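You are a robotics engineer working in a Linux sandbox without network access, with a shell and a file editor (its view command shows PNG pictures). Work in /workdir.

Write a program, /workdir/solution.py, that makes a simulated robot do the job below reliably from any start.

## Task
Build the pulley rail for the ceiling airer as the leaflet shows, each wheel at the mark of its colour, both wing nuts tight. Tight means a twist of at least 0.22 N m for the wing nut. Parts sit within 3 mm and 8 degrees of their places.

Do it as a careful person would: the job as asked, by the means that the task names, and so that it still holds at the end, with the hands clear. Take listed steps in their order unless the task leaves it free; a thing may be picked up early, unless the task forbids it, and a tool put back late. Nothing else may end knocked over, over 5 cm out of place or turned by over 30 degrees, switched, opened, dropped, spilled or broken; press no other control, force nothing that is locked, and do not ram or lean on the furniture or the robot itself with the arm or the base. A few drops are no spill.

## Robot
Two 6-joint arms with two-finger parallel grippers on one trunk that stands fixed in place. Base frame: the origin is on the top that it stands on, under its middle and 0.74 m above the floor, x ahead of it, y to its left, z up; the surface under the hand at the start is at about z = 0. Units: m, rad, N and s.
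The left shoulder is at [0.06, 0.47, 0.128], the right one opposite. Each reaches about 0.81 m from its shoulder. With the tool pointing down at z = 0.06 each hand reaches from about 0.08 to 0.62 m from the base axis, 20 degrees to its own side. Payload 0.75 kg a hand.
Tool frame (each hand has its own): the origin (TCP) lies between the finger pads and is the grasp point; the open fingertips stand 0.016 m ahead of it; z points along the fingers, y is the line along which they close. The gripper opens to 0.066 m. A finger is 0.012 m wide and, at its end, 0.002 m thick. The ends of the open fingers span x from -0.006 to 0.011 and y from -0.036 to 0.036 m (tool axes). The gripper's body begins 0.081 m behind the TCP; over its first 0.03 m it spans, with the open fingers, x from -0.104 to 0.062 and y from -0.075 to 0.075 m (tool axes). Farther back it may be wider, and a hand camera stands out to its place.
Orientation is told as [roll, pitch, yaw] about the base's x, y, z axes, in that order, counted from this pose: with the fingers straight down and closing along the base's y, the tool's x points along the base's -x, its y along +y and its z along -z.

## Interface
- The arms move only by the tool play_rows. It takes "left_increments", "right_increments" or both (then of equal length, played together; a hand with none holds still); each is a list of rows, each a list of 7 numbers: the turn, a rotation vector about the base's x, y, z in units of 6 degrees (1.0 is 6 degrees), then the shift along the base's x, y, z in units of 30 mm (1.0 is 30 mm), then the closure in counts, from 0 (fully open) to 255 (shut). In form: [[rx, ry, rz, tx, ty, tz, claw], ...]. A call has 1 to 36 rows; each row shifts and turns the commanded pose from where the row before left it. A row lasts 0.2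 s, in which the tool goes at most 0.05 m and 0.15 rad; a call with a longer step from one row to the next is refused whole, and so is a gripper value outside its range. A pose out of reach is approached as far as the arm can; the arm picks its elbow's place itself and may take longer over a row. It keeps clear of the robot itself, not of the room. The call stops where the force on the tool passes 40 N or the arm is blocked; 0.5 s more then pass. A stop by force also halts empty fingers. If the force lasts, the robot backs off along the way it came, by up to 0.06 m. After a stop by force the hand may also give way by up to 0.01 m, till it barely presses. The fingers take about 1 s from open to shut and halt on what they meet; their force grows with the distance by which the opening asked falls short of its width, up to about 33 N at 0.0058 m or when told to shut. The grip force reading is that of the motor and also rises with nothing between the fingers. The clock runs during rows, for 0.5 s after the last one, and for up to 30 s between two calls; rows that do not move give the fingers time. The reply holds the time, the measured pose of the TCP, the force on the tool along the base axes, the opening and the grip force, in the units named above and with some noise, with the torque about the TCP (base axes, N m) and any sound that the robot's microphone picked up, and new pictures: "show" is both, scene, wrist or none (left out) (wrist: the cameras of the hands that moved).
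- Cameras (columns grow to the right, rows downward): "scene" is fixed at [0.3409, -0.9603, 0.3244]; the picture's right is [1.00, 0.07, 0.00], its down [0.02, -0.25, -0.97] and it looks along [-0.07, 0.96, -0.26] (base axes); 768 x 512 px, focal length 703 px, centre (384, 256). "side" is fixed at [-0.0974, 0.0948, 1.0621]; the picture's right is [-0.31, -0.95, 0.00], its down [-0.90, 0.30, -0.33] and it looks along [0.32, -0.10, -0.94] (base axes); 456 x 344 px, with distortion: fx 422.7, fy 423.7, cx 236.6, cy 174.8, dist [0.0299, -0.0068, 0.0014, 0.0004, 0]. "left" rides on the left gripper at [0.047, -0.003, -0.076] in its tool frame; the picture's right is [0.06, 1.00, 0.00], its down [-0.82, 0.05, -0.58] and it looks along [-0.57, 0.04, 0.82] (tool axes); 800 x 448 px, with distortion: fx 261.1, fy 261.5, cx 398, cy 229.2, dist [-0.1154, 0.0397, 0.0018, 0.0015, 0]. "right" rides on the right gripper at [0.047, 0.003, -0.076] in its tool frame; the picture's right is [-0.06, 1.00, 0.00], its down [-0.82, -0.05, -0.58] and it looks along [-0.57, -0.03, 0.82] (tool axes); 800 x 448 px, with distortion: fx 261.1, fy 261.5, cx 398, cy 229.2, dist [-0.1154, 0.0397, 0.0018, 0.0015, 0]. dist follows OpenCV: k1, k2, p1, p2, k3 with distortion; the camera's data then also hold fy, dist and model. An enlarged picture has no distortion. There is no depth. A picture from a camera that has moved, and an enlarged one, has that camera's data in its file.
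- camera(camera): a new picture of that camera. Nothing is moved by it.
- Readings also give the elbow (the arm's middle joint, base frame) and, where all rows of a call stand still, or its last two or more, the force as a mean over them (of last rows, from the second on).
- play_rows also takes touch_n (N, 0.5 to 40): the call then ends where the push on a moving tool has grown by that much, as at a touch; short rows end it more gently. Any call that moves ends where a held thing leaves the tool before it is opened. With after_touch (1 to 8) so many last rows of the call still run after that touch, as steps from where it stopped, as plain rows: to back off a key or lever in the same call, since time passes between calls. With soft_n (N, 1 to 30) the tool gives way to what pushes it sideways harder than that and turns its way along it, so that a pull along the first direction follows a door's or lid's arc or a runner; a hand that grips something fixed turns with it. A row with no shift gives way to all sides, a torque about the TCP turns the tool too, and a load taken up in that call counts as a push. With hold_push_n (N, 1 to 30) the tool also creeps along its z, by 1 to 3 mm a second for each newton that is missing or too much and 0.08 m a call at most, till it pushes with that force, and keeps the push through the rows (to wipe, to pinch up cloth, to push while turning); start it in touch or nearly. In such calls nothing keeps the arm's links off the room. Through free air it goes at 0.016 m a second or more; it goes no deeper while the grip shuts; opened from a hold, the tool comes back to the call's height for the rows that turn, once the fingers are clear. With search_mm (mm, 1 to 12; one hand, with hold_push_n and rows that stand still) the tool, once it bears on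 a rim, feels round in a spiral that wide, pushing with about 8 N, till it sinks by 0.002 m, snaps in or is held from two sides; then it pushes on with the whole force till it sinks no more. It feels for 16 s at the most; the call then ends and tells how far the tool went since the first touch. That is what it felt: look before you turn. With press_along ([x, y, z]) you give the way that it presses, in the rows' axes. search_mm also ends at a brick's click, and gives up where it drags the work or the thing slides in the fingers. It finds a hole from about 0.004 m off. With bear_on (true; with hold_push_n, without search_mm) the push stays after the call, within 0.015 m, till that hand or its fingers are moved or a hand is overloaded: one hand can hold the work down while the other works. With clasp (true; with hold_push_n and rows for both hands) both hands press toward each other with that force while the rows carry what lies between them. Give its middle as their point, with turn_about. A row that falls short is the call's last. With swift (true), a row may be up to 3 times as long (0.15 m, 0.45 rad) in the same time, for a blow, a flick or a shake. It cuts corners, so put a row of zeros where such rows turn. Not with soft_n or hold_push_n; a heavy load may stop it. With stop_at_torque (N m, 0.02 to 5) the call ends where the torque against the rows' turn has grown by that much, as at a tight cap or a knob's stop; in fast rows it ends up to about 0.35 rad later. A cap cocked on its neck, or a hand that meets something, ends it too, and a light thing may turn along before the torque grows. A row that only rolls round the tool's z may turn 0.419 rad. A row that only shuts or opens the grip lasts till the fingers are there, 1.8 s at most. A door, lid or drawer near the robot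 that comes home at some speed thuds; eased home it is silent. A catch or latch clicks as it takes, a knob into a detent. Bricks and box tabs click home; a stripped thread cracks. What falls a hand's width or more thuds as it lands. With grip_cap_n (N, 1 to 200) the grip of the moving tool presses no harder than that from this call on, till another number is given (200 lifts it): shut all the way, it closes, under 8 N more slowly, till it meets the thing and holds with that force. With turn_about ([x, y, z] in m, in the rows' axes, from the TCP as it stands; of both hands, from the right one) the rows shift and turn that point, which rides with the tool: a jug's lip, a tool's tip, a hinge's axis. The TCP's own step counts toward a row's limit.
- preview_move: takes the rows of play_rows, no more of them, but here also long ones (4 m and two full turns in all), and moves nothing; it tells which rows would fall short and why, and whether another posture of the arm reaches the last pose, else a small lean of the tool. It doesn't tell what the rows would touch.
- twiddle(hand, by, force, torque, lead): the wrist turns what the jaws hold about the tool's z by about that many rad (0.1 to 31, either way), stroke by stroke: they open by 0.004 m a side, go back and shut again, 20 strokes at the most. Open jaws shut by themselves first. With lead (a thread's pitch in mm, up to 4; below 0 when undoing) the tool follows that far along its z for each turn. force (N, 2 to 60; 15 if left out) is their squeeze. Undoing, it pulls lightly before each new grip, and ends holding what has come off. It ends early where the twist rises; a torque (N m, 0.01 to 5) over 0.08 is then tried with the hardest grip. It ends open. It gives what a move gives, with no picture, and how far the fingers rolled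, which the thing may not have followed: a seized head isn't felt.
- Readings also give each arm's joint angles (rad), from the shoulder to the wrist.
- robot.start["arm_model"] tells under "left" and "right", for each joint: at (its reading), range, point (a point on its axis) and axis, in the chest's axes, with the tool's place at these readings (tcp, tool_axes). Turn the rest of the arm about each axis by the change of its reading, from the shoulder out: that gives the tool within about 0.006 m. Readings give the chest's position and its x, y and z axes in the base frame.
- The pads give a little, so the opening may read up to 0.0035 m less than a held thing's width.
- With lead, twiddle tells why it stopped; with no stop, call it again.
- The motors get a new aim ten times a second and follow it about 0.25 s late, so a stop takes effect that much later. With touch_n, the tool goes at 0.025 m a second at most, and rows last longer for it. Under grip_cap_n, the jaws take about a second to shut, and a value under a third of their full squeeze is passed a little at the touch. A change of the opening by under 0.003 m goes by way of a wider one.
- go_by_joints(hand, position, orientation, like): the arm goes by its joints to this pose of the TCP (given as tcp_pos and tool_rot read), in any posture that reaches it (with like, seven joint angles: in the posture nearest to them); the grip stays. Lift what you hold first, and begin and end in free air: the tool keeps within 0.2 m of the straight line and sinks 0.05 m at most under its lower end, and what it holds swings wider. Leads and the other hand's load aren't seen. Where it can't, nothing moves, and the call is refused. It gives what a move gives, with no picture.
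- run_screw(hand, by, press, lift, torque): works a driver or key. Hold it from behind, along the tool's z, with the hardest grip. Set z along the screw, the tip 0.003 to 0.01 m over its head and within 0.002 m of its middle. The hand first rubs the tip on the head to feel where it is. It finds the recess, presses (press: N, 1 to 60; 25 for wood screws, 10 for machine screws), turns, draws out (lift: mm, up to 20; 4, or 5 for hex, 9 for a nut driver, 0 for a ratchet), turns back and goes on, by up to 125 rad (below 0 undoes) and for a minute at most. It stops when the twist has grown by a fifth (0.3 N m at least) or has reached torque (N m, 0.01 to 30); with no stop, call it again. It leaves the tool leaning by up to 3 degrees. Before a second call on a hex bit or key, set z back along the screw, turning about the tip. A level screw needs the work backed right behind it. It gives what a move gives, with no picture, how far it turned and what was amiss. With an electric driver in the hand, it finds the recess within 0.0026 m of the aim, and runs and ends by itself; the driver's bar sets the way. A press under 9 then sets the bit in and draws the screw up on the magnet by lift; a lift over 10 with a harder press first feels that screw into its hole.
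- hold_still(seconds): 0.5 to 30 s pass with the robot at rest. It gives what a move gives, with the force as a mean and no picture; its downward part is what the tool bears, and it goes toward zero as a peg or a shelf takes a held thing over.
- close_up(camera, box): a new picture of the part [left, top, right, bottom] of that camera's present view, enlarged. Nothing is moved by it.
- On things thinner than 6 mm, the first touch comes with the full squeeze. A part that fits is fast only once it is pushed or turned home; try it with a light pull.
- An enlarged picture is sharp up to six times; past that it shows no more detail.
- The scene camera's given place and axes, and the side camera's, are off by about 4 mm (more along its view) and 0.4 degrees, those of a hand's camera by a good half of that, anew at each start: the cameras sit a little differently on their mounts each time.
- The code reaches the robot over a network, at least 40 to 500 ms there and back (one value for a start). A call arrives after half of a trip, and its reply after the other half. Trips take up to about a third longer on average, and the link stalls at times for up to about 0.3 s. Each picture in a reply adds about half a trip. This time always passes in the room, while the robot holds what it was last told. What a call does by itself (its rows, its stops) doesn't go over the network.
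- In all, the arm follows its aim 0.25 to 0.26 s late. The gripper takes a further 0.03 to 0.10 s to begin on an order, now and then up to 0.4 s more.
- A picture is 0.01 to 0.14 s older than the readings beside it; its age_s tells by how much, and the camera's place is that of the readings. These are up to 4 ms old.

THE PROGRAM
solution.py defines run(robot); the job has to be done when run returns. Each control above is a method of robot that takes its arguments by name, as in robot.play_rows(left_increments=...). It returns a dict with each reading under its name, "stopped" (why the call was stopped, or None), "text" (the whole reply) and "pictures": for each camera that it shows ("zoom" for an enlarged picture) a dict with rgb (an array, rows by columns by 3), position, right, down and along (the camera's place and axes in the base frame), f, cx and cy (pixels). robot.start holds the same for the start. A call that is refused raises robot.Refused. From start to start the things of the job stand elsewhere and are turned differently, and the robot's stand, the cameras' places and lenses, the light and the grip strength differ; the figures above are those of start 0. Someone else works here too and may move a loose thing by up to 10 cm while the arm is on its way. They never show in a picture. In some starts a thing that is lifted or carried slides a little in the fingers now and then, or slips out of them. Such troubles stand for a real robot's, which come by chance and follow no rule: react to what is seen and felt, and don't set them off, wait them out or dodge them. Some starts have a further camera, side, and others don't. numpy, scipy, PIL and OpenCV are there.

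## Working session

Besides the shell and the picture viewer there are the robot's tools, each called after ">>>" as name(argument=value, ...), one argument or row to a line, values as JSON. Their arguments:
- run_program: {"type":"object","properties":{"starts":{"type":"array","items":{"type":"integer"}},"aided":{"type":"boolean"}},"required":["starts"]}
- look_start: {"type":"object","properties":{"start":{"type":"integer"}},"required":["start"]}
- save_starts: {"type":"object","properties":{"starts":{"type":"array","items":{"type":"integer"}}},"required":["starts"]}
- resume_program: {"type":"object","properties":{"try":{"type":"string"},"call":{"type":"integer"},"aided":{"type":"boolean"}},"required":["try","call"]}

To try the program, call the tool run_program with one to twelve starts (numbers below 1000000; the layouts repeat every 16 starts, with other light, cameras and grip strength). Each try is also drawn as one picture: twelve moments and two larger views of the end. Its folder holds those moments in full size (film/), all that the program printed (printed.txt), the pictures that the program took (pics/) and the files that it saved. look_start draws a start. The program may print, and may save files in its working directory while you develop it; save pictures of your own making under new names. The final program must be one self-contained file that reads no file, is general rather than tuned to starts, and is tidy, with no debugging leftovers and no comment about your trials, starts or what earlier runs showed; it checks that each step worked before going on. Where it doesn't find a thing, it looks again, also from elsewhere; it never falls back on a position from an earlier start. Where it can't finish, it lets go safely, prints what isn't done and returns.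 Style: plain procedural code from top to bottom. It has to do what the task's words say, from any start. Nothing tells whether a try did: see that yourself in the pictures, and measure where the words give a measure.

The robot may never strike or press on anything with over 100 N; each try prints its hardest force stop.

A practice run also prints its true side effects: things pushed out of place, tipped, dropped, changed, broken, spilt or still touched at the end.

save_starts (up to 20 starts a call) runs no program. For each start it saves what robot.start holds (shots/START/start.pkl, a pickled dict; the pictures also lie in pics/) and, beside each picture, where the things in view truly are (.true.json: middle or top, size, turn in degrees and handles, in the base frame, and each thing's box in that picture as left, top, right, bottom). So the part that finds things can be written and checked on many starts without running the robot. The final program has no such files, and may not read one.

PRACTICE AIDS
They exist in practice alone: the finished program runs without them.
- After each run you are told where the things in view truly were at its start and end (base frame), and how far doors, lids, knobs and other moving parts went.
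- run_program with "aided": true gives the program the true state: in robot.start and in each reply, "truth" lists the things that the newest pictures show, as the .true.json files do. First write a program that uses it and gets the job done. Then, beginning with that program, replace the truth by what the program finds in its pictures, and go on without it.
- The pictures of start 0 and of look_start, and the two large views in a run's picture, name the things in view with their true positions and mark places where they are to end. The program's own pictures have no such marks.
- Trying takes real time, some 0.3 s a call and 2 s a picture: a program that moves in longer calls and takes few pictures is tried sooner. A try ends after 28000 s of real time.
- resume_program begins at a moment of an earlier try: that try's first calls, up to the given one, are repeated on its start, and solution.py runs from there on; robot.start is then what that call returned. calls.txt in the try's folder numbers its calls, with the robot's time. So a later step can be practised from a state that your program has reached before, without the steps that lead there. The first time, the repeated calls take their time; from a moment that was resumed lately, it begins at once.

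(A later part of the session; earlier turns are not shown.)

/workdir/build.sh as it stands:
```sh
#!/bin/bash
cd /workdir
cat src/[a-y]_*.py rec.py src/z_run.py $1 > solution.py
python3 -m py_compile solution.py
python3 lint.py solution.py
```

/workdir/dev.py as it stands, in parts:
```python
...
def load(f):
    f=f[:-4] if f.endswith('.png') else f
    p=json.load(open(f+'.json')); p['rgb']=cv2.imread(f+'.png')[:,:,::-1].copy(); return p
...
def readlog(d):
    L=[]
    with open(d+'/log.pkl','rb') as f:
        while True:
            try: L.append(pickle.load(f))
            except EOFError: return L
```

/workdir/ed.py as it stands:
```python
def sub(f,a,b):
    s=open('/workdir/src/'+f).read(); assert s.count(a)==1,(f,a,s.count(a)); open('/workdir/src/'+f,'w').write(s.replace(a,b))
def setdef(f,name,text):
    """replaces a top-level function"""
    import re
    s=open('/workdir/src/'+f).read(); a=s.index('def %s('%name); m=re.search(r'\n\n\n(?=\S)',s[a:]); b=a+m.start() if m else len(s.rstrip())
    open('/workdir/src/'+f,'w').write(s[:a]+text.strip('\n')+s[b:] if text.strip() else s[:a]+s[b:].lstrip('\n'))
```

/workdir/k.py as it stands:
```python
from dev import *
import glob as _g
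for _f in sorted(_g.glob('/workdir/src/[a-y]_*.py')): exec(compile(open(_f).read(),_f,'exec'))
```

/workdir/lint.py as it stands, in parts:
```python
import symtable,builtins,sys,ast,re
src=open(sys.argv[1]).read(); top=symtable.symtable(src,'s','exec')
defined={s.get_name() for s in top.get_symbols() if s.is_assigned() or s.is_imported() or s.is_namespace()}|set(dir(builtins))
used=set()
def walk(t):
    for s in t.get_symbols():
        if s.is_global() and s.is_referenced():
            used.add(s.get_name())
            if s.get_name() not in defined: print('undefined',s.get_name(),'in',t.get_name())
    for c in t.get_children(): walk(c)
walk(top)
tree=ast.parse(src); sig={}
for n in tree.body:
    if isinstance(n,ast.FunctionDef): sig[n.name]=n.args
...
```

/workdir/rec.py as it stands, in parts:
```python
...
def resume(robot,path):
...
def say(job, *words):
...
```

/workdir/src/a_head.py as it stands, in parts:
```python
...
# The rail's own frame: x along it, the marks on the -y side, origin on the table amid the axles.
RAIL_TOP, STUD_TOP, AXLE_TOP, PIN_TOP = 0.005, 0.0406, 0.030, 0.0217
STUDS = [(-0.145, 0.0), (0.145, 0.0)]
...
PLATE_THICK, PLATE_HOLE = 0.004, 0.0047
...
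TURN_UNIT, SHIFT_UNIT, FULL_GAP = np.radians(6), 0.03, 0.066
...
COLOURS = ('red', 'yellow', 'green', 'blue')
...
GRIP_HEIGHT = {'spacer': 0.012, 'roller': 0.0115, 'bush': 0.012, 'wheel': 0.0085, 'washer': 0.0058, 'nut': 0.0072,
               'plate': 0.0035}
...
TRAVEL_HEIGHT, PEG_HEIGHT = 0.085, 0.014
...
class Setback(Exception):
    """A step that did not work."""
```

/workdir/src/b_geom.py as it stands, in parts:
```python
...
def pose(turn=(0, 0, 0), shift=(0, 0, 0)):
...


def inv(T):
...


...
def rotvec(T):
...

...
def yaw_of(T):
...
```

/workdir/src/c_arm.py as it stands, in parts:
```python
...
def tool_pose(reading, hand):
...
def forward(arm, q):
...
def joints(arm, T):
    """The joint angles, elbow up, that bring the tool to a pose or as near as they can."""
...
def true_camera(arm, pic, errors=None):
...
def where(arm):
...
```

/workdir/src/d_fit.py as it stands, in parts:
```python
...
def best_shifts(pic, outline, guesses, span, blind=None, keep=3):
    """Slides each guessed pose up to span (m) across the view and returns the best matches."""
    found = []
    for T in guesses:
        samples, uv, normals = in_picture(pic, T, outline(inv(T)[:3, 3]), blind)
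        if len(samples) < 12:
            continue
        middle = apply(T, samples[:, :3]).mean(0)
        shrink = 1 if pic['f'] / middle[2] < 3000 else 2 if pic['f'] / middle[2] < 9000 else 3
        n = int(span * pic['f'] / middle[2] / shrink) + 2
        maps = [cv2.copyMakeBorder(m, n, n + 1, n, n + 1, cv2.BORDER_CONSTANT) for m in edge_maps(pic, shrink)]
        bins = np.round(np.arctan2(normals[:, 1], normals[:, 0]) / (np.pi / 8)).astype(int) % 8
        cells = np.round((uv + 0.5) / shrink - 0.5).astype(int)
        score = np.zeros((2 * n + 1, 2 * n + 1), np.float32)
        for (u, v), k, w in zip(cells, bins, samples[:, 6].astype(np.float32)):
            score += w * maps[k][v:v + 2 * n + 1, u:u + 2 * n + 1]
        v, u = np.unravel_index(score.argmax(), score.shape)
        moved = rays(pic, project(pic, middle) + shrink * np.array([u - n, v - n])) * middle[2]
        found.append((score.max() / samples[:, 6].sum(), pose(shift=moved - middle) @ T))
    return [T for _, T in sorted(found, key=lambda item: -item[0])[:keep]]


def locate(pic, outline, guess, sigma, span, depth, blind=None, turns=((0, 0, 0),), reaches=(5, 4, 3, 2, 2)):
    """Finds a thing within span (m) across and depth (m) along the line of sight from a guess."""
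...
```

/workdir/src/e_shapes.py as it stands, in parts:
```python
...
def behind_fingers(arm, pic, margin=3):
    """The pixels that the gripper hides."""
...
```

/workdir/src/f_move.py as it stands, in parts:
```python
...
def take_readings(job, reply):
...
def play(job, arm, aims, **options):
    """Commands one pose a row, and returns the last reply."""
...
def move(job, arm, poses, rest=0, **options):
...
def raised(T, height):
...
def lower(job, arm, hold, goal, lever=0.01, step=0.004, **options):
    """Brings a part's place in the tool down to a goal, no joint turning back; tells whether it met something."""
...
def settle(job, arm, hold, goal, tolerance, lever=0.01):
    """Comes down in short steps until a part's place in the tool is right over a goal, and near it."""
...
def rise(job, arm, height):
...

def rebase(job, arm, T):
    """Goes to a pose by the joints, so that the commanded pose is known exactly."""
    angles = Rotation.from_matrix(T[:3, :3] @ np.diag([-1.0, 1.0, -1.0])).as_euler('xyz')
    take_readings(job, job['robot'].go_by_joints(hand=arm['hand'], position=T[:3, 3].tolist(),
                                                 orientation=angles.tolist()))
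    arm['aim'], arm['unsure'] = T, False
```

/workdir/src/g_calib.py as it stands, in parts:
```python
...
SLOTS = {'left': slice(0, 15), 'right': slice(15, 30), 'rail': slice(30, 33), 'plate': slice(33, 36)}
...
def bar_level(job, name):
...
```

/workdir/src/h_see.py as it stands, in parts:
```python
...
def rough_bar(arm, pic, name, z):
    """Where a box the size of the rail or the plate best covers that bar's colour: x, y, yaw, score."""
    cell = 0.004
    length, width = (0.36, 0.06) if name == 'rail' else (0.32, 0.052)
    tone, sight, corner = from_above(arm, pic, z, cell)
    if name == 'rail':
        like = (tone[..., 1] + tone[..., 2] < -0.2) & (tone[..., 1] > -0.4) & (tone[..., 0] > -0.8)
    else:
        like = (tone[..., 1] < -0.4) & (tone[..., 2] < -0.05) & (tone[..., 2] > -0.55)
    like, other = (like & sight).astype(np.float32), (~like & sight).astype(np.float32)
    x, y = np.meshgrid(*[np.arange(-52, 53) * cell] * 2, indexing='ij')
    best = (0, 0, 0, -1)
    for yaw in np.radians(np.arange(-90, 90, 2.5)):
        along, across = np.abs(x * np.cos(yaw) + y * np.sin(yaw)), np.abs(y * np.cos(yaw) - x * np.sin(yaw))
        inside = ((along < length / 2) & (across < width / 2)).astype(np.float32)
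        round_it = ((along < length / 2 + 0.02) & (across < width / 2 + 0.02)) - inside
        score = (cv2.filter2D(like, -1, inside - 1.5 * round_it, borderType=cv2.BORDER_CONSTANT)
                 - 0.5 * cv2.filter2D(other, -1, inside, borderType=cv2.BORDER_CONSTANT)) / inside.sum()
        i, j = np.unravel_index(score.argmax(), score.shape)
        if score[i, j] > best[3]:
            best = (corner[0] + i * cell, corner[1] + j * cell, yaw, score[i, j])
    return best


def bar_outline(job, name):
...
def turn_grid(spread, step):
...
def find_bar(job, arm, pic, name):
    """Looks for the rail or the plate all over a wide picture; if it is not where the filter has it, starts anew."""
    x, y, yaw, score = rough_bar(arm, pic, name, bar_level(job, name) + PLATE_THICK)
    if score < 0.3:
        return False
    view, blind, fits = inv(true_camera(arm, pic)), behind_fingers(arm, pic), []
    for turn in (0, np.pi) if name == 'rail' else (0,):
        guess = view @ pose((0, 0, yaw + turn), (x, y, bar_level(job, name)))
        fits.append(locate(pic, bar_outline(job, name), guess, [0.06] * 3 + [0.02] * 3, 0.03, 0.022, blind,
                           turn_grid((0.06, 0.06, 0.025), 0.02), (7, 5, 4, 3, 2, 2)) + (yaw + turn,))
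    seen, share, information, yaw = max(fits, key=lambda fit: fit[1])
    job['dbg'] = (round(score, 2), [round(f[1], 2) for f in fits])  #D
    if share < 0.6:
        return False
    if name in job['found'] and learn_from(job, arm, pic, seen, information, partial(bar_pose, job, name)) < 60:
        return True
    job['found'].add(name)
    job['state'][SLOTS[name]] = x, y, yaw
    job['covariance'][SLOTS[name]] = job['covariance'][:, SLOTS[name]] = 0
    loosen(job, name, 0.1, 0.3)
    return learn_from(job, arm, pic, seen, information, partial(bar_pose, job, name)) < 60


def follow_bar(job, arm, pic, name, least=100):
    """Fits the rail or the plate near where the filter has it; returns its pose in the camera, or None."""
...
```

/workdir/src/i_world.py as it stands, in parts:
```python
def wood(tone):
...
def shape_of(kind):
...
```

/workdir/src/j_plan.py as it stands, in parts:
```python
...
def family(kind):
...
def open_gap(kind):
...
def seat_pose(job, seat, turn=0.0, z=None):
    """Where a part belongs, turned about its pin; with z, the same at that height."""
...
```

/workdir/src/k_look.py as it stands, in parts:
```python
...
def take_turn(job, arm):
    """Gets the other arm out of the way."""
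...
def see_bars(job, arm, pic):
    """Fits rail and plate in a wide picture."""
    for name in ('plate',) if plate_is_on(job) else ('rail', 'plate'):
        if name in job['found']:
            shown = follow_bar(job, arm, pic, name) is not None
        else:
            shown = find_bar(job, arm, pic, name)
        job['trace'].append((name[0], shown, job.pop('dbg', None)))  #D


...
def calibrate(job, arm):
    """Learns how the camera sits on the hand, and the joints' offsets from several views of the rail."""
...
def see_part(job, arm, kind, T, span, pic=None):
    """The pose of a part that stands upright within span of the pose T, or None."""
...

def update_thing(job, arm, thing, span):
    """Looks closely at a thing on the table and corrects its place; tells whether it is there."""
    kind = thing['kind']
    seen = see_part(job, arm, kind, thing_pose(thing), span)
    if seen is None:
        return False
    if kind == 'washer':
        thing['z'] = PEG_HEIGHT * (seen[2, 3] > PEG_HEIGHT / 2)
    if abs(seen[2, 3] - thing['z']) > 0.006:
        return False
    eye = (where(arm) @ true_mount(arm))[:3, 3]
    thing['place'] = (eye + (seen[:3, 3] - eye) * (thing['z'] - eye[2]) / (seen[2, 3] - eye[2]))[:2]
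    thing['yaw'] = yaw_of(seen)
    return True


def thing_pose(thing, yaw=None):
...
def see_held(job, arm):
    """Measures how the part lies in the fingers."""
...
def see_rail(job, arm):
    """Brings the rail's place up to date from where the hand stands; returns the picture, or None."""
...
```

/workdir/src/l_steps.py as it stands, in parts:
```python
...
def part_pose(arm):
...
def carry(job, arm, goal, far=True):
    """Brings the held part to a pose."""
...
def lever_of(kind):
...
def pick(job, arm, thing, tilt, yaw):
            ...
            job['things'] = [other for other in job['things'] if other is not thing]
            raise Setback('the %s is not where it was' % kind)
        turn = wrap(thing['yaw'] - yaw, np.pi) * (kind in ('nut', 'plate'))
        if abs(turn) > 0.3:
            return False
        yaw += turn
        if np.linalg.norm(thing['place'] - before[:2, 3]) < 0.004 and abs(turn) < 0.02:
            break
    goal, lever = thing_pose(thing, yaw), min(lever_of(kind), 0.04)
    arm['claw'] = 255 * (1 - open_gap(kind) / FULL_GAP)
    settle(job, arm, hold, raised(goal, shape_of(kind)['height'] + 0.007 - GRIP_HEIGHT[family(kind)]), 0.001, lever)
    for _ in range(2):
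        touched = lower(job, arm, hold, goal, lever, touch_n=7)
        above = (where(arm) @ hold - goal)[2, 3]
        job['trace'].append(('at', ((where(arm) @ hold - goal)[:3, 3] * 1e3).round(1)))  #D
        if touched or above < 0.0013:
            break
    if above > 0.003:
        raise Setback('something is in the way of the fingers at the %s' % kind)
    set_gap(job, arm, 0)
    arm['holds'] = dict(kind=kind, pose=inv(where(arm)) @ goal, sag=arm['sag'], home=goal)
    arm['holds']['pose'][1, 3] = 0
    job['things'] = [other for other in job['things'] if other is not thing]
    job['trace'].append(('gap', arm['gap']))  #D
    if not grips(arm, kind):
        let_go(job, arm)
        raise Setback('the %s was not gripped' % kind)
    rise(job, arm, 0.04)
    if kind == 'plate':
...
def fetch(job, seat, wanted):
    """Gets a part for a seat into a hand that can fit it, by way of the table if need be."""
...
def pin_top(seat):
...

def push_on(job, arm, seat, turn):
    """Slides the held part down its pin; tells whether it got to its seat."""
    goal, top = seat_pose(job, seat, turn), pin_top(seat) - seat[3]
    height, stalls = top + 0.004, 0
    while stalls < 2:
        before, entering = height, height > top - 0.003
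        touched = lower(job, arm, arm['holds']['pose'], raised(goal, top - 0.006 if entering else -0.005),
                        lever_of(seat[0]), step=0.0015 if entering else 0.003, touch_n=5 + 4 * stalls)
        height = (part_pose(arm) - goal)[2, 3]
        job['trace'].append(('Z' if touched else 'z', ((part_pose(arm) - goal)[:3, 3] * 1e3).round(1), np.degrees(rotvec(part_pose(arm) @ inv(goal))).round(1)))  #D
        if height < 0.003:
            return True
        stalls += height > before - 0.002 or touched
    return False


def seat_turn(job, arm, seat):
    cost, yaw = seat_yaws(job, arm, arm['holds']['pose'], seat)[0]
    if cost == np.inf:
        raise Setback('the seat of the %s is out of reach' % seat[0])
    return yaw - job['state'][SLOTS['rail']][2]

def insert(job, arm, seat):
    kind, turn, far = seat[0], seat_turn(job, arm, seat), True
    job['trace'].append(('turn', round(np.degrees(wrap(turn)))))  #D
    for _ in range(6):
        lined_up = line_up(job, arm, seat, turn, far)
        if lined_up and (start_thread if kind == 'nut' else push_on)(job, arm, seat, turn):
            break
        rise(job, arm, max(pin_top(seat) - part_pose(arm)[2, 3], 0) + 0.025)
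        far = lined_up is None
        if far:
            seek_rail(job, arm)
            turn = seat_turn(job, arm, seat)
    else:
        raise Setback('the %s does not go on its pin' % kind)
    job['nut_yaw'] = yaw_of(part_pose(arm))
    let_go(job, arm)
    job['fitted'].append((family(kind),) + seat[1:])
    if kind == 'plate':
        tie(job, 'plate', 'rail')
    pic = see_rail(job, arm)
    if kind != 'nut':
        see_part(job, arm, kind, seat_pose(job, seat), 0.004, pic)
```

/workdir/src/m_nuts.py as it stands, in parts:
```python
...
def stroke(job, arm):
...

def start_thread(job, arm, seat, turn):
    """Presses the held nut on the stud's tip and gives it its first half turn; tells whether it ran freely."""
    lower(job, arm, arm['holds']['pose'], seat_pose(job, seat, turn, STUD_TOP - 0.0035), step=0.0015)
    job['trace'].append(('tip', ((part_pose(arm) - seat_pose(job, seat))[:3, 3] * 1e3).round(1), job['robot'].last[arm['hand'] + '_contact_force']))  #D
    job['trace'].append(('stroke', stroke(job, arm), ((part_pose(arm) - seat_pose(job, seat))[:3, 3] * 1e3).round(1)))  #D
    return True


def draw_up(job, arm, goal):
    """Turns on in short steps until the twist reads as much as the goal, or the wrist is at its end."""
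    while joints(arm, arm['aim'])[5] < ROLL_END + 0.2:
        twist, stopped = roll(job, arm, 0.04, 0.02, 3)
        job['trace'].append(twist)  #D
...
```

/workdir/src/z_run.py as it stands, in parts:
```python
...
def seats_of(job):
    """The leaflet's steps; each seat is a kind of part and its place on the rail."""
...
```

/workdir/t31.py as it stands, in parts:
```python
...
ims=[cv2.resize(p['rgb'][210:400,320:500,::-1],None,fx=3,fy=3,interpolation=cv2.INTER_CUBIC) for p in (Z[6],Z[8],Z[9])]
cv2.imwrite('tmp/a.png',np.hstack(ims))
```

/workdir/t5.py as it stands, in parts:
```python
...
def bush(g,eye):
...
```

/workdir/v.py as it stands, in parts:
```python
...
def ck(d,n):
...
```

```bash
cd /workdir && python3 - <<'E'
from ed import *
setdef('f_move.py','rebase','''
def rebase(job, arm, T):
    """Goes to a pose by the joints, so that the commanded pose is known exactly; if that is refused, it stays."""
    angles = Rotation.from_matrix(T[:3, :3] @ np.diag([-1.0, 1.0, -1.0])).as_euler('xyz')
    try:
        reply = job['robot'].go_by_joints(hand=arm['hand'], position=T[:3, 3].tolist(), orientation=angles.tolist())
    except job['robot'].Refused:
        return
    take_readings(job, reply)
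    arm['aim'], arm['unsure'] = T, False
''')
setdef('k_look.py','update_thing','''
def update_thing(job, arm, thing, span):
    """Looks closely at a thing on the table and corrects its place; tells whether it is there."""
    seen = see_part(job, arm, thing['kind'], thing_pose(thing), span)
    if seen is None or abs(seen[2, 3] - thing['z']) > (0.02 if thing['kind'] == 'washer' else 0.006):
        return False
    thing.update(place=seen[:2, 3], z=seen[2, 3], yaw=yaw_of(seen))
    return True
''')
sub('l_steps.py','''    goal, lever = thing_pose(thing, yaw), min(lever_of(kind), 0.04)
    arm['claw'] = 255 * (1 - open_gap(kind) / FULL_GAP)
    settle(job, arm, hold, raised(goal, shape_of(kind)['height'] + 0.007 - GRIP_HEIGHT[family(kind)]), 0.001, lever)
    for _ in range(2):
        touched = lower(job, arm, hold, goal, lever, touch_n=7)
        above = (where(arm) @ hold - goal)[2, 3]
        job['trace'].append(('at', ((where(arm) @ hold - goal)[:3, 3] * 1e3).round(1)))  #D
        if touched or above < 0.0013:
            break
    if above > 0.003:
''','''    goal, lever = thing_pose(thing, yaw), min(lever_of(kind), 0.04)
    arm['claw'] = 255 * (1 - open_gap(kind) / FULL_GAP)
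    settle(job, arm, hold, raised(goal, shape_of(kind)['height'] + 0.007 - GRIP_HEIGHT[family(kind)]), 0.001, lever)
    on_peg = kind == 'washer' and thing['z'] > PEG_HEIGHT / 2
    hold, leeway = hold @ pose(shift=(0, 0, 0.003 * on_peg)).T.T, 0.0012 if kind in ('washer', 'plate') else 0.0022
    for short in (0, leeway / 2, leeway / 2):
        touched = lower(job, arm, hold, raised(goal, short), lever, touch_n=7)
        above = (where(arm) @ hold - goal)[2, 3]
        job['trace'].append(('at', ((where(arm) @ hold - goal)[:3, 3] * 1e3).round(1)))  #D
        if touched or above < leeway:
            break
    if above > leeway + 0.001:
''')
sub('l_steps.py',"hold @ pose(shift=(0, 0, 0.003 * on_peg)).T.T","hold @ pose(shift=(0, 0, 0.003 * on_peg))")
setdef('l_steps.py','push_on','''
def push_on(job, arm, seat, turn):
    """Slides the held part down its pin; tells whether it got to its seat.

    A wheel has to find its bush. A washer is let go early, as the fingertips stand out below it."""
    goal, rim = seat_pose(job, seat, turn), (BUSH_TOP if seat[0] in COLOURS else pin_top(seat)) - seat[3]
    end, near = (0.004, 0.008) if seat[0] == 'washer' else (-0.005, 0.003)
    height, stalls = pin_top(seat) - seat[3] + 0.004, 0
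    while stalls < 2:
        before, entering = height, height > rim - 0.003
        target = rim + 0.002 if height > rim + 0.006 else rim - 0.006 if entering else end
        touched = lower(job, arm, arm['holds']['pose'], raised(goal, target), lever_of(seat[0]),
                        step=0.0015 if entering else 0.003, touch_n=5 + 4 * stalls)
        height = (part_pose(arm) - goal)[2, 3]
        job['trace'].append(('Z' if touched else 'z', ((part_pose(arm) - goal)[:3, 3] * 1e3).round(1), np.degrees(rotvec(part_pose(arm) @ inv(goal))).round(1)))  #D
        if height < near:
            return True
        stalls += height > before - 0.002 or touched
    return False
''')
sub('a_head.py',"RAIL_TOP, STUD_TOP, AXLE_TOP, PIN_TOP = 0.005, 0.0406, 0.030, 0.0217","RAIL_TOP, STUD_TOP, AXLE_TOP, PIN_TOP, BUSH_TOP = 0.005, 0.0406, 0.030, 0.0217, 0.0229")
sub('i_world.py',"like, other = (like & sight).astype(np.float32), (~like & sight).astype(np.float32)","like, other = (like & sight).astype(np.float32), (wood(tone) & ~like & sight).astype(np.float32)")
E
grep -o "(tip,.\{0,120\}" runs/026*/trace.txt | cut -c1-170; python3 - <<'E'
from v import *
d='runs/026_start8'
L=readlog(d); job=ck(d,13)
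fs=sorted(glob.glob(d+'/pics/*_left.png')+glob.glob(d+'/pics/*_right.png'),key=lambda f:int(os.path.basename(f).split('_')[0]))
W=[(i,l) for i,l in enumerate(L) if l[0]=='play_rows' and l[1].get('show')]
print(len(fs),len(W))
fs=fs[-len(W):]
for f,(i,l) in list(zip(fs,W))[-14:]:
    h='left' if 'left_increments' in l[1] else 'right'; arm=job['arms'][h]
    p=load(f); p.update(read=tool_pose(l[2],h),gap=l[2][h+'_finger_gap'],load=None)
    print(i,h,np.round(rough_bar(arm,p,'rail',0.004),3),find_bar(job,arm,p,'rail'),job.pop('dbg',None))
print(job['state'][30:33])
E
```

```text
runs/026_start10/trace.txt:(tip,([0.2,0.3,8.4]),[1.7,0.5,10.1]) (stroke,(0.11,False),([ 1.3,-1.2, 7.7])) (rail,((0.9),3)) (see,(0.65),([-1.2,-1.5, 1.8])
runs/026_start10/trace.txt:(tip,([-0.5, 0.1, 8.2]),[0.2,-2.2,5.6]) (stroke,(0.13,False),([0.3,1.6,7.4])) (rail,((0.86),0)) (see,(0.59),([-0.1,-0.1, 1.7]
runs/026_start9/trace.txt:(tip,([ 0.7,-0.7, 8.5]),[1.8,-1.9,9.8]) (stroke,(0.04,False),([ 1. ,-2.2, 7.3])) (rail,((0.91),1)) (see,(0.74),([-1.6,-1.8, 2
runs/026_start9/trace.txt:(tip,([ 0. ,-0.4, 8.6]),[-1.2,-1.6,8.2]) (stroke,(0.11,False),([1.1,1.2,7.6])) (rail,((0.91),0)) (see,(0.6),([-1.1,-1. , 2.6]
98 96
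768 left [ 0.284 -0.14   1.527  0.158] False None
769 left [ 0.284 -0.14   1.527  0.179] False None
770 left [ 0.58  -0.108 -1.484  0.249] False None
771 left [ 0.564 -0.108  1.527  0.469] False (np.float32(0.47), [np.float64(0.37), np.float64(0.33)])
772 left [ 0.284 -0.14   1.527  0.154] False None
773 left [ 0.284 -0.14   1.527  0.185] False None
774 left [ 0.568 -0.108 -1.571  0.246] False None
775 left [ 0.564 -0.108  1.527  0.464] False (np.float32(0.46), [np.float64(0.38), np.float64(0.33)])
776 left [ 0.284 -0.14   1.527  0.161] False None
777 left [ 0.284 -0.14   1.527  0.181] False None
778 left [ 0.58  -0.108 -1.484  0.246] False None
779 left [ 0.564 -0.108  1.527  0.471] False (np.float32(0.47), [np.float64(0.38), np.float64(0.33)])
780 left [ 0.568 -0.108 -1.571  0.166] False None
781 left [ 0.284 -0.14   1.527  0.173] False None
[ 0.288 -0.133  4.641]Traceback (most recent call last):
  File "<stdin>", line 67, in <module>
  File "/workdir/ed.py", line 2, in sub
    s=open('/workdir/src/'+f).read(); assert s.count(a)==1,(f,a,s.count(a)); open('/workdir/src/'+f,'w').write(s.replace(a,b))
                                             ^^^^^^^^^^^^^
AssertionError: ('i_world.py', 'like, other = (like & sight).astype(np.float32), (~like & sight).astype(np.float32)', 0)
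```

```bash
cd /workdir && cat > t40.py <<'E'
from v import *
def wides(d):
    L=readlog(d)
    fs=sorted(glob.glob(d+'/pics/*_left.png')+glob.glob(d+'/pics/*_right.png'),key=lambda f:int(os.path.basename(f).split('_')[0]))
    W=[(i,l) for i,l in enumerate(L) if (l[0]=='play_rows' and l[1].get('show')) or l[0]=='camera']; out=[]; 
    for f,(i,l) in zip(fs[-len(W):],W):
        h=list(l[2]['pictures'])[0]; r=next(L[k][2] for k in range(i,-1,-1) if 'left_tcp_pos' in L[k][2])
        p=load(f); p.update(read=tool_pose(r,h),gap=r[h+'_finger_gap'],load=None,call=i,hand=h); out.append(p)
    return out
E
cat t40.py | tail -n +2 >> v.py; python3 - <<'E'
from ed import *
sub('h_see.py',"like, other = (like & sight).astype(np.float32), (~like & sight).astype(np.float32)","like, other = (like & sight).astype(np.float32), (wood(tone) & ~like & sight).astype(np.float32)")
from v import *
d='runs/026_start8'; job=ck(d,13); P=wides(d)[-4:]
for p in P:
    arm=job['arms'][p['hand']]
    print(p['call'],np.round(rough_bar(arm,p,'rail',0.004),3),find_bar(job,arm,p,'rail'),job.pop('dbg',None),follow_bar(job,arm,p,'rail') is not None,job.pop('dbg',None))
cv2.imwrite('tmp/a.png',np.hstack([p['rgb'][:,:,::-1] for p in (P[1],P[3])]))
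E
```

```text
778 [ 0.284 -0.14   1.527  0.414] True (np.float32(0.41), [np.float64(0.54), np.float64(0.79)]) True (np.float64(0.79), 1)
779 [ 0.564 -0.108  1.527  0.473] False (np.float32(0.47), [np.float64(0.38), np.float64(0.33)]) True (np.float64(0.76), 1)
780 [ 0.284 -0.14   1.527  0.314] True (np.float32(0.31), [np.float64(0.55), np.float64(0.8)]) True (np.float64(0.8), 0)
781 [ 0.284 -0.14   1.527  0.405] True (np.float32(0.41), [np.float64(0.56), np.float64(0.78)]) True (np.float64(0.78), 1)
```

View /workdir/tmp/a.png

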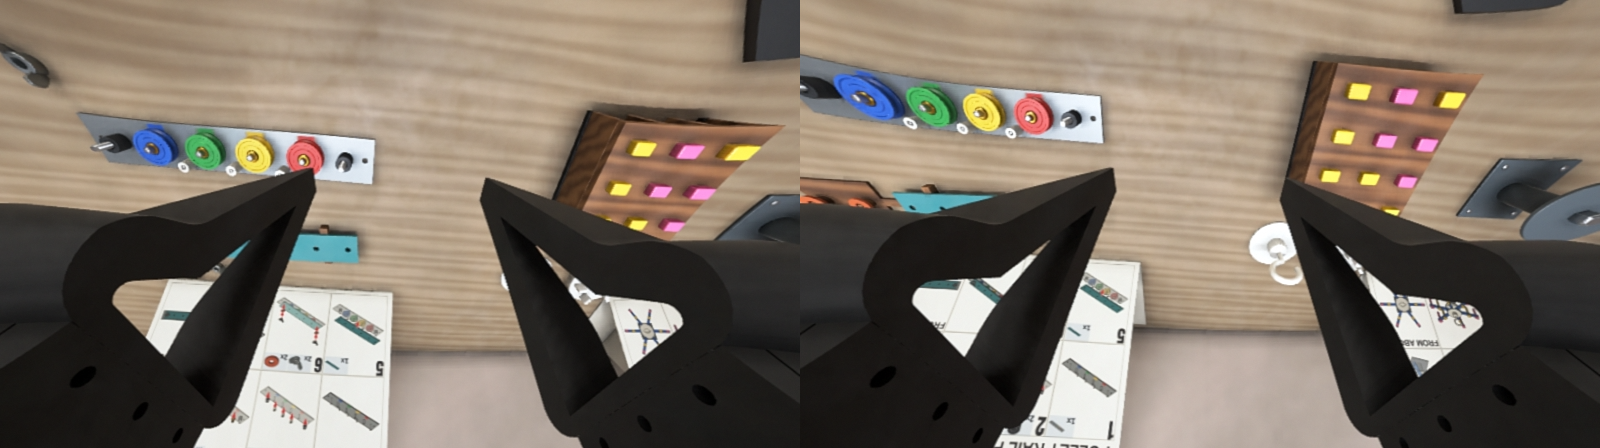

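```bash
cd /workdir && python3 - <<'E'
from ed import *
sub('h_see.py','''"""Where a box the size of the rail or the plate best covers that bar's colour: x, y, yaw, score."""''','''"""The places (x, y, yaw) where a box the size of the rail or the plate best covers that bar's colour."""''')
sub('h_see.py','''    best = (0, 0, 0, -1)
    for yaw''','''    found = []
    for yaw''')
sub('h_see.py','''        i, j = np.unravel_index(score.argmax(), score.shape)
        if score[i, j] > best[3]:
            best = (corner[0] + i * cell, corner[1] + j * cell, yaw, score[i, j])
    return best
''','''        for _ in range(2):
            i, j = np.unravel_index(score.argmax(), score.shape)
            found.append((score[i, j], corner[0] + i * cell, corner[1] + j * cell, yaw))
            score[max(i - 25, 0):i + 25, max(j - 40, 0):j + 40] = 0
    places = []
    for score, x, y, yaw in sorted(found, reverse=True):
        if score > 0.24 and all(np.hypot(x - other[0], y - other[1]) > 0.1 for other in places):
            places.append((x, y, yaw))
    return places[:2]
''')
sub('h_see.py','''    x, y, yaw, score = rough_bar(arm, pic, name, bar_level(job, name) + PLATE_THICK)
    if score < 0.3:
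        return False
    view, blind, fits = inv(true_camera(arm, pic)), behind_fingers(arm, pic), []
    for turn in (0, np.pi) if name == 'rail' else (0,):
        guess = view @ pose((0, 0, yaw + turn), (x, y, bar_level(job, name)))
        fits.append(locate(pic, bar_outline(job, name), guess, [0.06] * 3 + [0.02] * 3, 0.03, 0.022, blind,
                           turn_grid((0.06, 0.06, 0.025), 0.02), (7, 5, 4, 3, 2, 2)) + (yaw + turn,))
    seen, share, information, yaw = max(fits, key=lambda fit: fit[1])
    job['dbg'] = (round(score, 2), [round(f[1], 2) for f in fits])  #D
    if share < 0.6:
        return False
''','''    view, blind, fits = inv(true_camera(arm, pic)), behind_fingers(arm, pic), []
    for x, y, yaw in rough_bar(arm, pic, name, bar_level(job, name) + PLATE_THICK):
        for turn in (0, np.pi) if name == 'rail' else (0,):
            guess = view @ pose((0, 0, yaw + turn), (x, y, bar_level(job, name)))
            fits.append(locate(pic, bar_outline(job, name), guess, [0.06] * 3 + [0.02] * 3, 0.03, 0.022, blind,
                               turn_grid((0.06, 0.06, 0.025), 0.02), (7, 5, 4, 3, 2, 2)) + ((x, y, yaw + turn),))
        job['dbg'] = [round(f[1], 2) for f in fits]  #D
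        seen, share, information, place = max(fits, key=lambda fit: fit[1])
        if share > 0.6:
            break
    else:
        return False
''')
sub('h_see.py',"job['state'][SLOTS[name]] = x, y, yaw\n","job['state'][SLOTS[name]] = place\n")
sub('k_look.py',"        shown = find_bar(job, arm, pic, name)\n        job['trace'].append((name[0], shown, job.pop('dbg', None)))  #D\n        if shown:","        shown = find_bar(job, arm, pic, name) or name in job['found'] and follow_bar(job, arm, pic, name) is not None\n        job['trace'].append((name[0], shown, job.pop('dbg', None)))  #D\n        if shown:")
from v import *
d='runs/026_start8'; job=ck(d,13); P=wides(d)[-4:]
for p in P:
    arm=job['arms'][p['hand']]
    print(p['call'],np.round(rough_bar(arm,p,'rail',0.004),3),find_bar(job,arm,p,'rail'),job.pop('dbg',None))
E
cat > x8.py <<'E'
def run(robot):
    job=resume(robot,'026_start12/ck02.pkl')
    for a in job['arms'].values():
        pass
    seats=seats_of(job); seat=seats[2]
    take_turn(job,job['arms']['left'])
    for a in job['arms'].values(): job['covariance'][SLOTS[a['hand']],SLOTS[a['hand']]]+=np.diag([1e-5]*6+[4e-6]*3+[0]*6)
    arm=job['arms']['left']; calibrate(job,arm)
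    arm=fetch(job,seat,3); turn=seat_turn(job,arm,seat)
    for k,off in enumerate([(0.003,0),(0,0.003),(-0.003,0),(0,-0.003),(0.002,0.002),(0,0)]):
        s2=(seat[0],)+seat[1:]
        over=partial(seat_pose,job,seat,turn,pin_top(seat)+0.001)
        carry(job,arm,raised(over(),0.023),k==0); see_rail(job,arm); see_held(job,arm); r0=job['state'][30:33].copy()
        g=pose(shift=(*off,0))@over()
        settle(job,arm,arm['holds']['pose'],g,0.0006)
        t=lower(job,arm,arm['holds']['pose'],raised(g,-0.007),step=0.0015,touch_n=5)
        print(off,r0.round(4),t,((part_pose(arm)-over())[:3,3]*1e3).round(1))
        if t:
            reply=play(job,arm,[arm['aim']]*3,hold_push_n=8,search_mm=5,press_along=[0,0,-1]); print(reply['stopped'],reply['text'].split('chest axes')[-1][50:],reply['t'])
            print('  ->',((part_pose(arm)-over())[:3,3]*1e3).round(1),np.degrees(rotvec(part_pose(arm)@inv(over()))).round(1))
            arm['aim']=forward(arm,joints(arm,arm['read'])+arm['sag']); arm['unsure']=True
        rise(job,arm,0.04); say(job,k)
E
grep -n "step 2$" runs/026_start12/trace.txt; ./build.sh x8.py
```

```text
778 [[ 0.284 -0.14   1.527]
 [ 0.58  -0.108 -1.484]] True [np.float64(0.54), np.float64(0.79)]
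779 [[ 0.564 -0.108  1.527]
 [ 0.284 -0.144  1.527]] True [np.float64(0.38), np.float64(0.33), np.float64(0.57), np.float64(0.76)]
780 [[ 0.284 -0.14   1.527]] True [np.float64(0.55), np.float64(0.8)]
781 [[ 0.284 -0.14   1.527]] True [np.float64(0.55), np.float64(0.78)]
16:[91] step 2
```

```bash
cd /workdir && tail -30 solution.py | head -8 && ls runs | tail -3
```

```text
    if persist(job, partial(prepare, job)):
        build(job)
    else:
        print('Not done: nothing was fitted.')
    try:
        withdraw(job)
    except (Setback, robot.Refused) as setback:
        print('The hands could not be withdrawn:', setback)
026_start8
026_start9
027_start12
```

>>> resume_program(
  try="026_start12",
  call=91,
)

```text
start 12: the program ran to its end; ended at 385 s after 84 calls; force stops 0; side effects: airer roller1 is still touched; picture: runs/028_start12/film.png
truly, at the start (base frame, m): steel pulley rail middle [0.296, -0.057, 0.02], turned -91.0 degrees; white guide roller middle [0.216, -0.282, 0.009], turned 171.0 degrees; white guide roller middle [0.237, 0.034, 0.009], turned 107.0 degrees; white guide roller middle [0.353, -0.141, 0.009], turned -173.0 degrees; brass bush middle [0.655, 0.143, 0.009], turned 107.0 degrees; red pulley wheel middle [0.338, 0.169, 0.007], turned 161.0 degrees; brass bush middle [0.434, 0.311, 0.009], turned 27.0 degrees; yellow pulley wheel middle [0.171, 0.146, 0.007], turned -120.0 degrees; brass bush middle [0.18, 0.225, 0.009], turned -71.0 degrees; green pulley wheel middle [0.433, 0.193, 0.007], turned 166.0 degrees; brass bush middle [0.469, 0.263, 0.009], turned 68.0 degrees; blue pulley wheel middle [0.277, 0.27, 0.007], turned 94.0 degrees; teal cover plate middle [0.449, -0.044, 0.014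], turned -93.0 degrees; black spacer middle [0.119, -0.271, 0.009], turned -58.0 degrees; orange fibre washer middle [0.436, -0.262, 0.016], turned -93.0 degrees; black spacer middle [0.305, -0.373, 0.009], turned 80.0 degrees
truly, at the end (base frame, m): steel pulley rail middle [0.286, -0.036, 0.02], turned -89.0 degrees; white guide roller middle [0.216, -0.282, 0.009], turned 171.0 degrees; white guide roller middle [0.304, 0.03, 0.046], turned 136.0 degrees; white guide roller middle [0.353, -0.141, 0.009], turned -173.0 degrees; brass bush middle [0.655, 0.143, 0.009], turned 107.0 degrees; red pulley wheel middle [0.338, 0.169, 0.007], turned 161.0 degrees; brass bush middle [0.434, 0.311, 0.009], turned 27.0 degrees; yellow pulley wheel middle [0.171, 0.146, 0.007], turned -120.0 degrees; brass bush middle [0.18, 0.225, 0.009], turned -71.0 degrees; green pulley wheel middle [0.433, 0.193, 0.007], turned 166.0 degrees; brass bush middle [0.469, 0.263, 0.009], turned 68.0 degrees; blue pulley wheel middle [0.277, 0.27, 0.007], turned 94.0 degrees; teal cover plate middle [0.449, -0.044, 0.014], turned -93.0 degrees; black spacer middle [0.281, 0.109, 0.014], turned -10.0 degrees; orange fibre washer middle [0.436, -0.262, 0.016], turned -93.0 degrees; black spacer middle [0.289, -0.182, 0.014], turned 113.0 degrees
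(0.003, 0) [ 0.292  -0.0561 -1.5929] True [2.4 0.9 0.1]
stopped in row 3 (left hand): it sank and bears again, or is held from two sides; the commanded pose is now the measured one 0.0, 1.0]]
stopped in row 3 (left hand): it sank and bears again, or is held from two sides; the commanded pose is now the measured one 270.6
  -> [ 11.6  -3.8 -17.6] [-0.4  0.   0. ]
(0, 0.003) [ 0.2906 -0.0539 -1.5876] False [-0.7  1.1 -6. ]
(-0.003, 0) [ 0.288  -0.0479 -1.576 ] True [-4.3  0.8 -0.3]
stopped in row 3 (left hand): it sank and bears again, or is held from two sides; the commanded pose is now the measured one 0]]
stopped in row 3 (left hand): it sank and bears again, or is held from two sides; the commanded pose is now the measured one 313.8
  -> [  2.3   0.3 -18. ] [ 0.1  0.3 -0. ]
(0, -0.003) [ 0.2891 -0.0445 -1.5746] True [ 1.1 -5.1 -0.2]
None 0.0, 1.0]] 347.4
  -> [  9.2 -12.7 -18. ] [-2.1 -1.3  0.5]
(0.002, 0.002) [ 0.2861 -0.042  -1.5643] True [ 2.6 -0.1 -0.3]
stopped in row 3 (left hand): it sank and bears again, or is held from two sides; the commanded pose is now the measured one 0]]
stopped in row 3 (left hand): it sank and bears again, or is held from two sides; the commanded pose is now the measured one 368.6
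  -> [  7.3  -6.4 -17.5] [-2.1 -1.5  0.7]
(0, 0) [ 0.2841 -0.0395 -1.5573] False [-0.4  0.8 -5.5]
```

```bash
cd /workdir && python3 - <<'E'
from ed import *
sub('l_steps.py','''        if height < near:
            return True
''','''        if height < near:
            return np.linalg.norm((part_pose(arm) - goal)[:2, 3]) < 0.006
''')
sub('l_steps.py','''    pic = see_rail(job, arm)
    if kind != 'nut':
        see_part(job, arm, kind, seat_pose(job, seat), 0.004, pic)
''','''    if not is_seated(job, arm, seat):
        job['fitted'].pop()
        raise Setback('the %s is not on its seat' % kind)
''')
sub('l_steps.py','''def insert(job, arm, seat):''','''def is_seated(job, arm, seat):
    """Looks whether a part that was let go sits where it belongs, if need be from several places."""
    above = where(arm)
    for number, shift in enumerate(((0, 0, 0), (0.015, 0, 0), (0, 0.02, -0.01), (0, -0.02, -0.01))):
        if number:
            move(job, arm, [above @ pose(shift=shift)], rest=2)
        pic, goal = see_rail(job, arm), seat_pose(job, seat)
        if seat[0] == 'nut':
            goal = pose((0, 0, job['nut_yaw']), raised(goal, 0.008)[:3, 3])
        seen = see_part(job, arm, seat[0], goal, 0.004, None if number or seat[0] == 'nut' else pic)
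        if seen is not None and (np.abs(seen - goal)[:3, 3] < (0.003, 0.003, 0.005)).all():
            return True
    return False


def insert(job, arm, seat):''')
setdef('m_nuts.py','start_thread','''
def start_thread(job, arm, seat, turn):
    """Presses the held nut on the stud's tip and gives it its first half turn; tells whether it ran freely."""
    tip = seat_pose(job, seat, turn, STUD_TOP - 0.0035)
    lower(job, arm, arm['holds']['pose'], tip, step=0.0015)
    job['trace'].append(('tip', ((part_pose(arm) - seat_pose(job, seat))[:3, 3] * 1e3).round(1), job['robot'].last[arm['hand'] + '_contact_force']))  #D
    if np.linalg.norm((part_pose(arm) - tip)[:2, 3]) > 0.0025:
        return False
    twist, stopped = stroke(job, arm)
    job['trace'].append(('stroke', twist, stopped, ((part_pose(arm) - seat_pose(job, seat))[:3, 3] * 1e3).round(1)))  #D
    return True
''')
E
./build.sh
```

```text
(no output)
```

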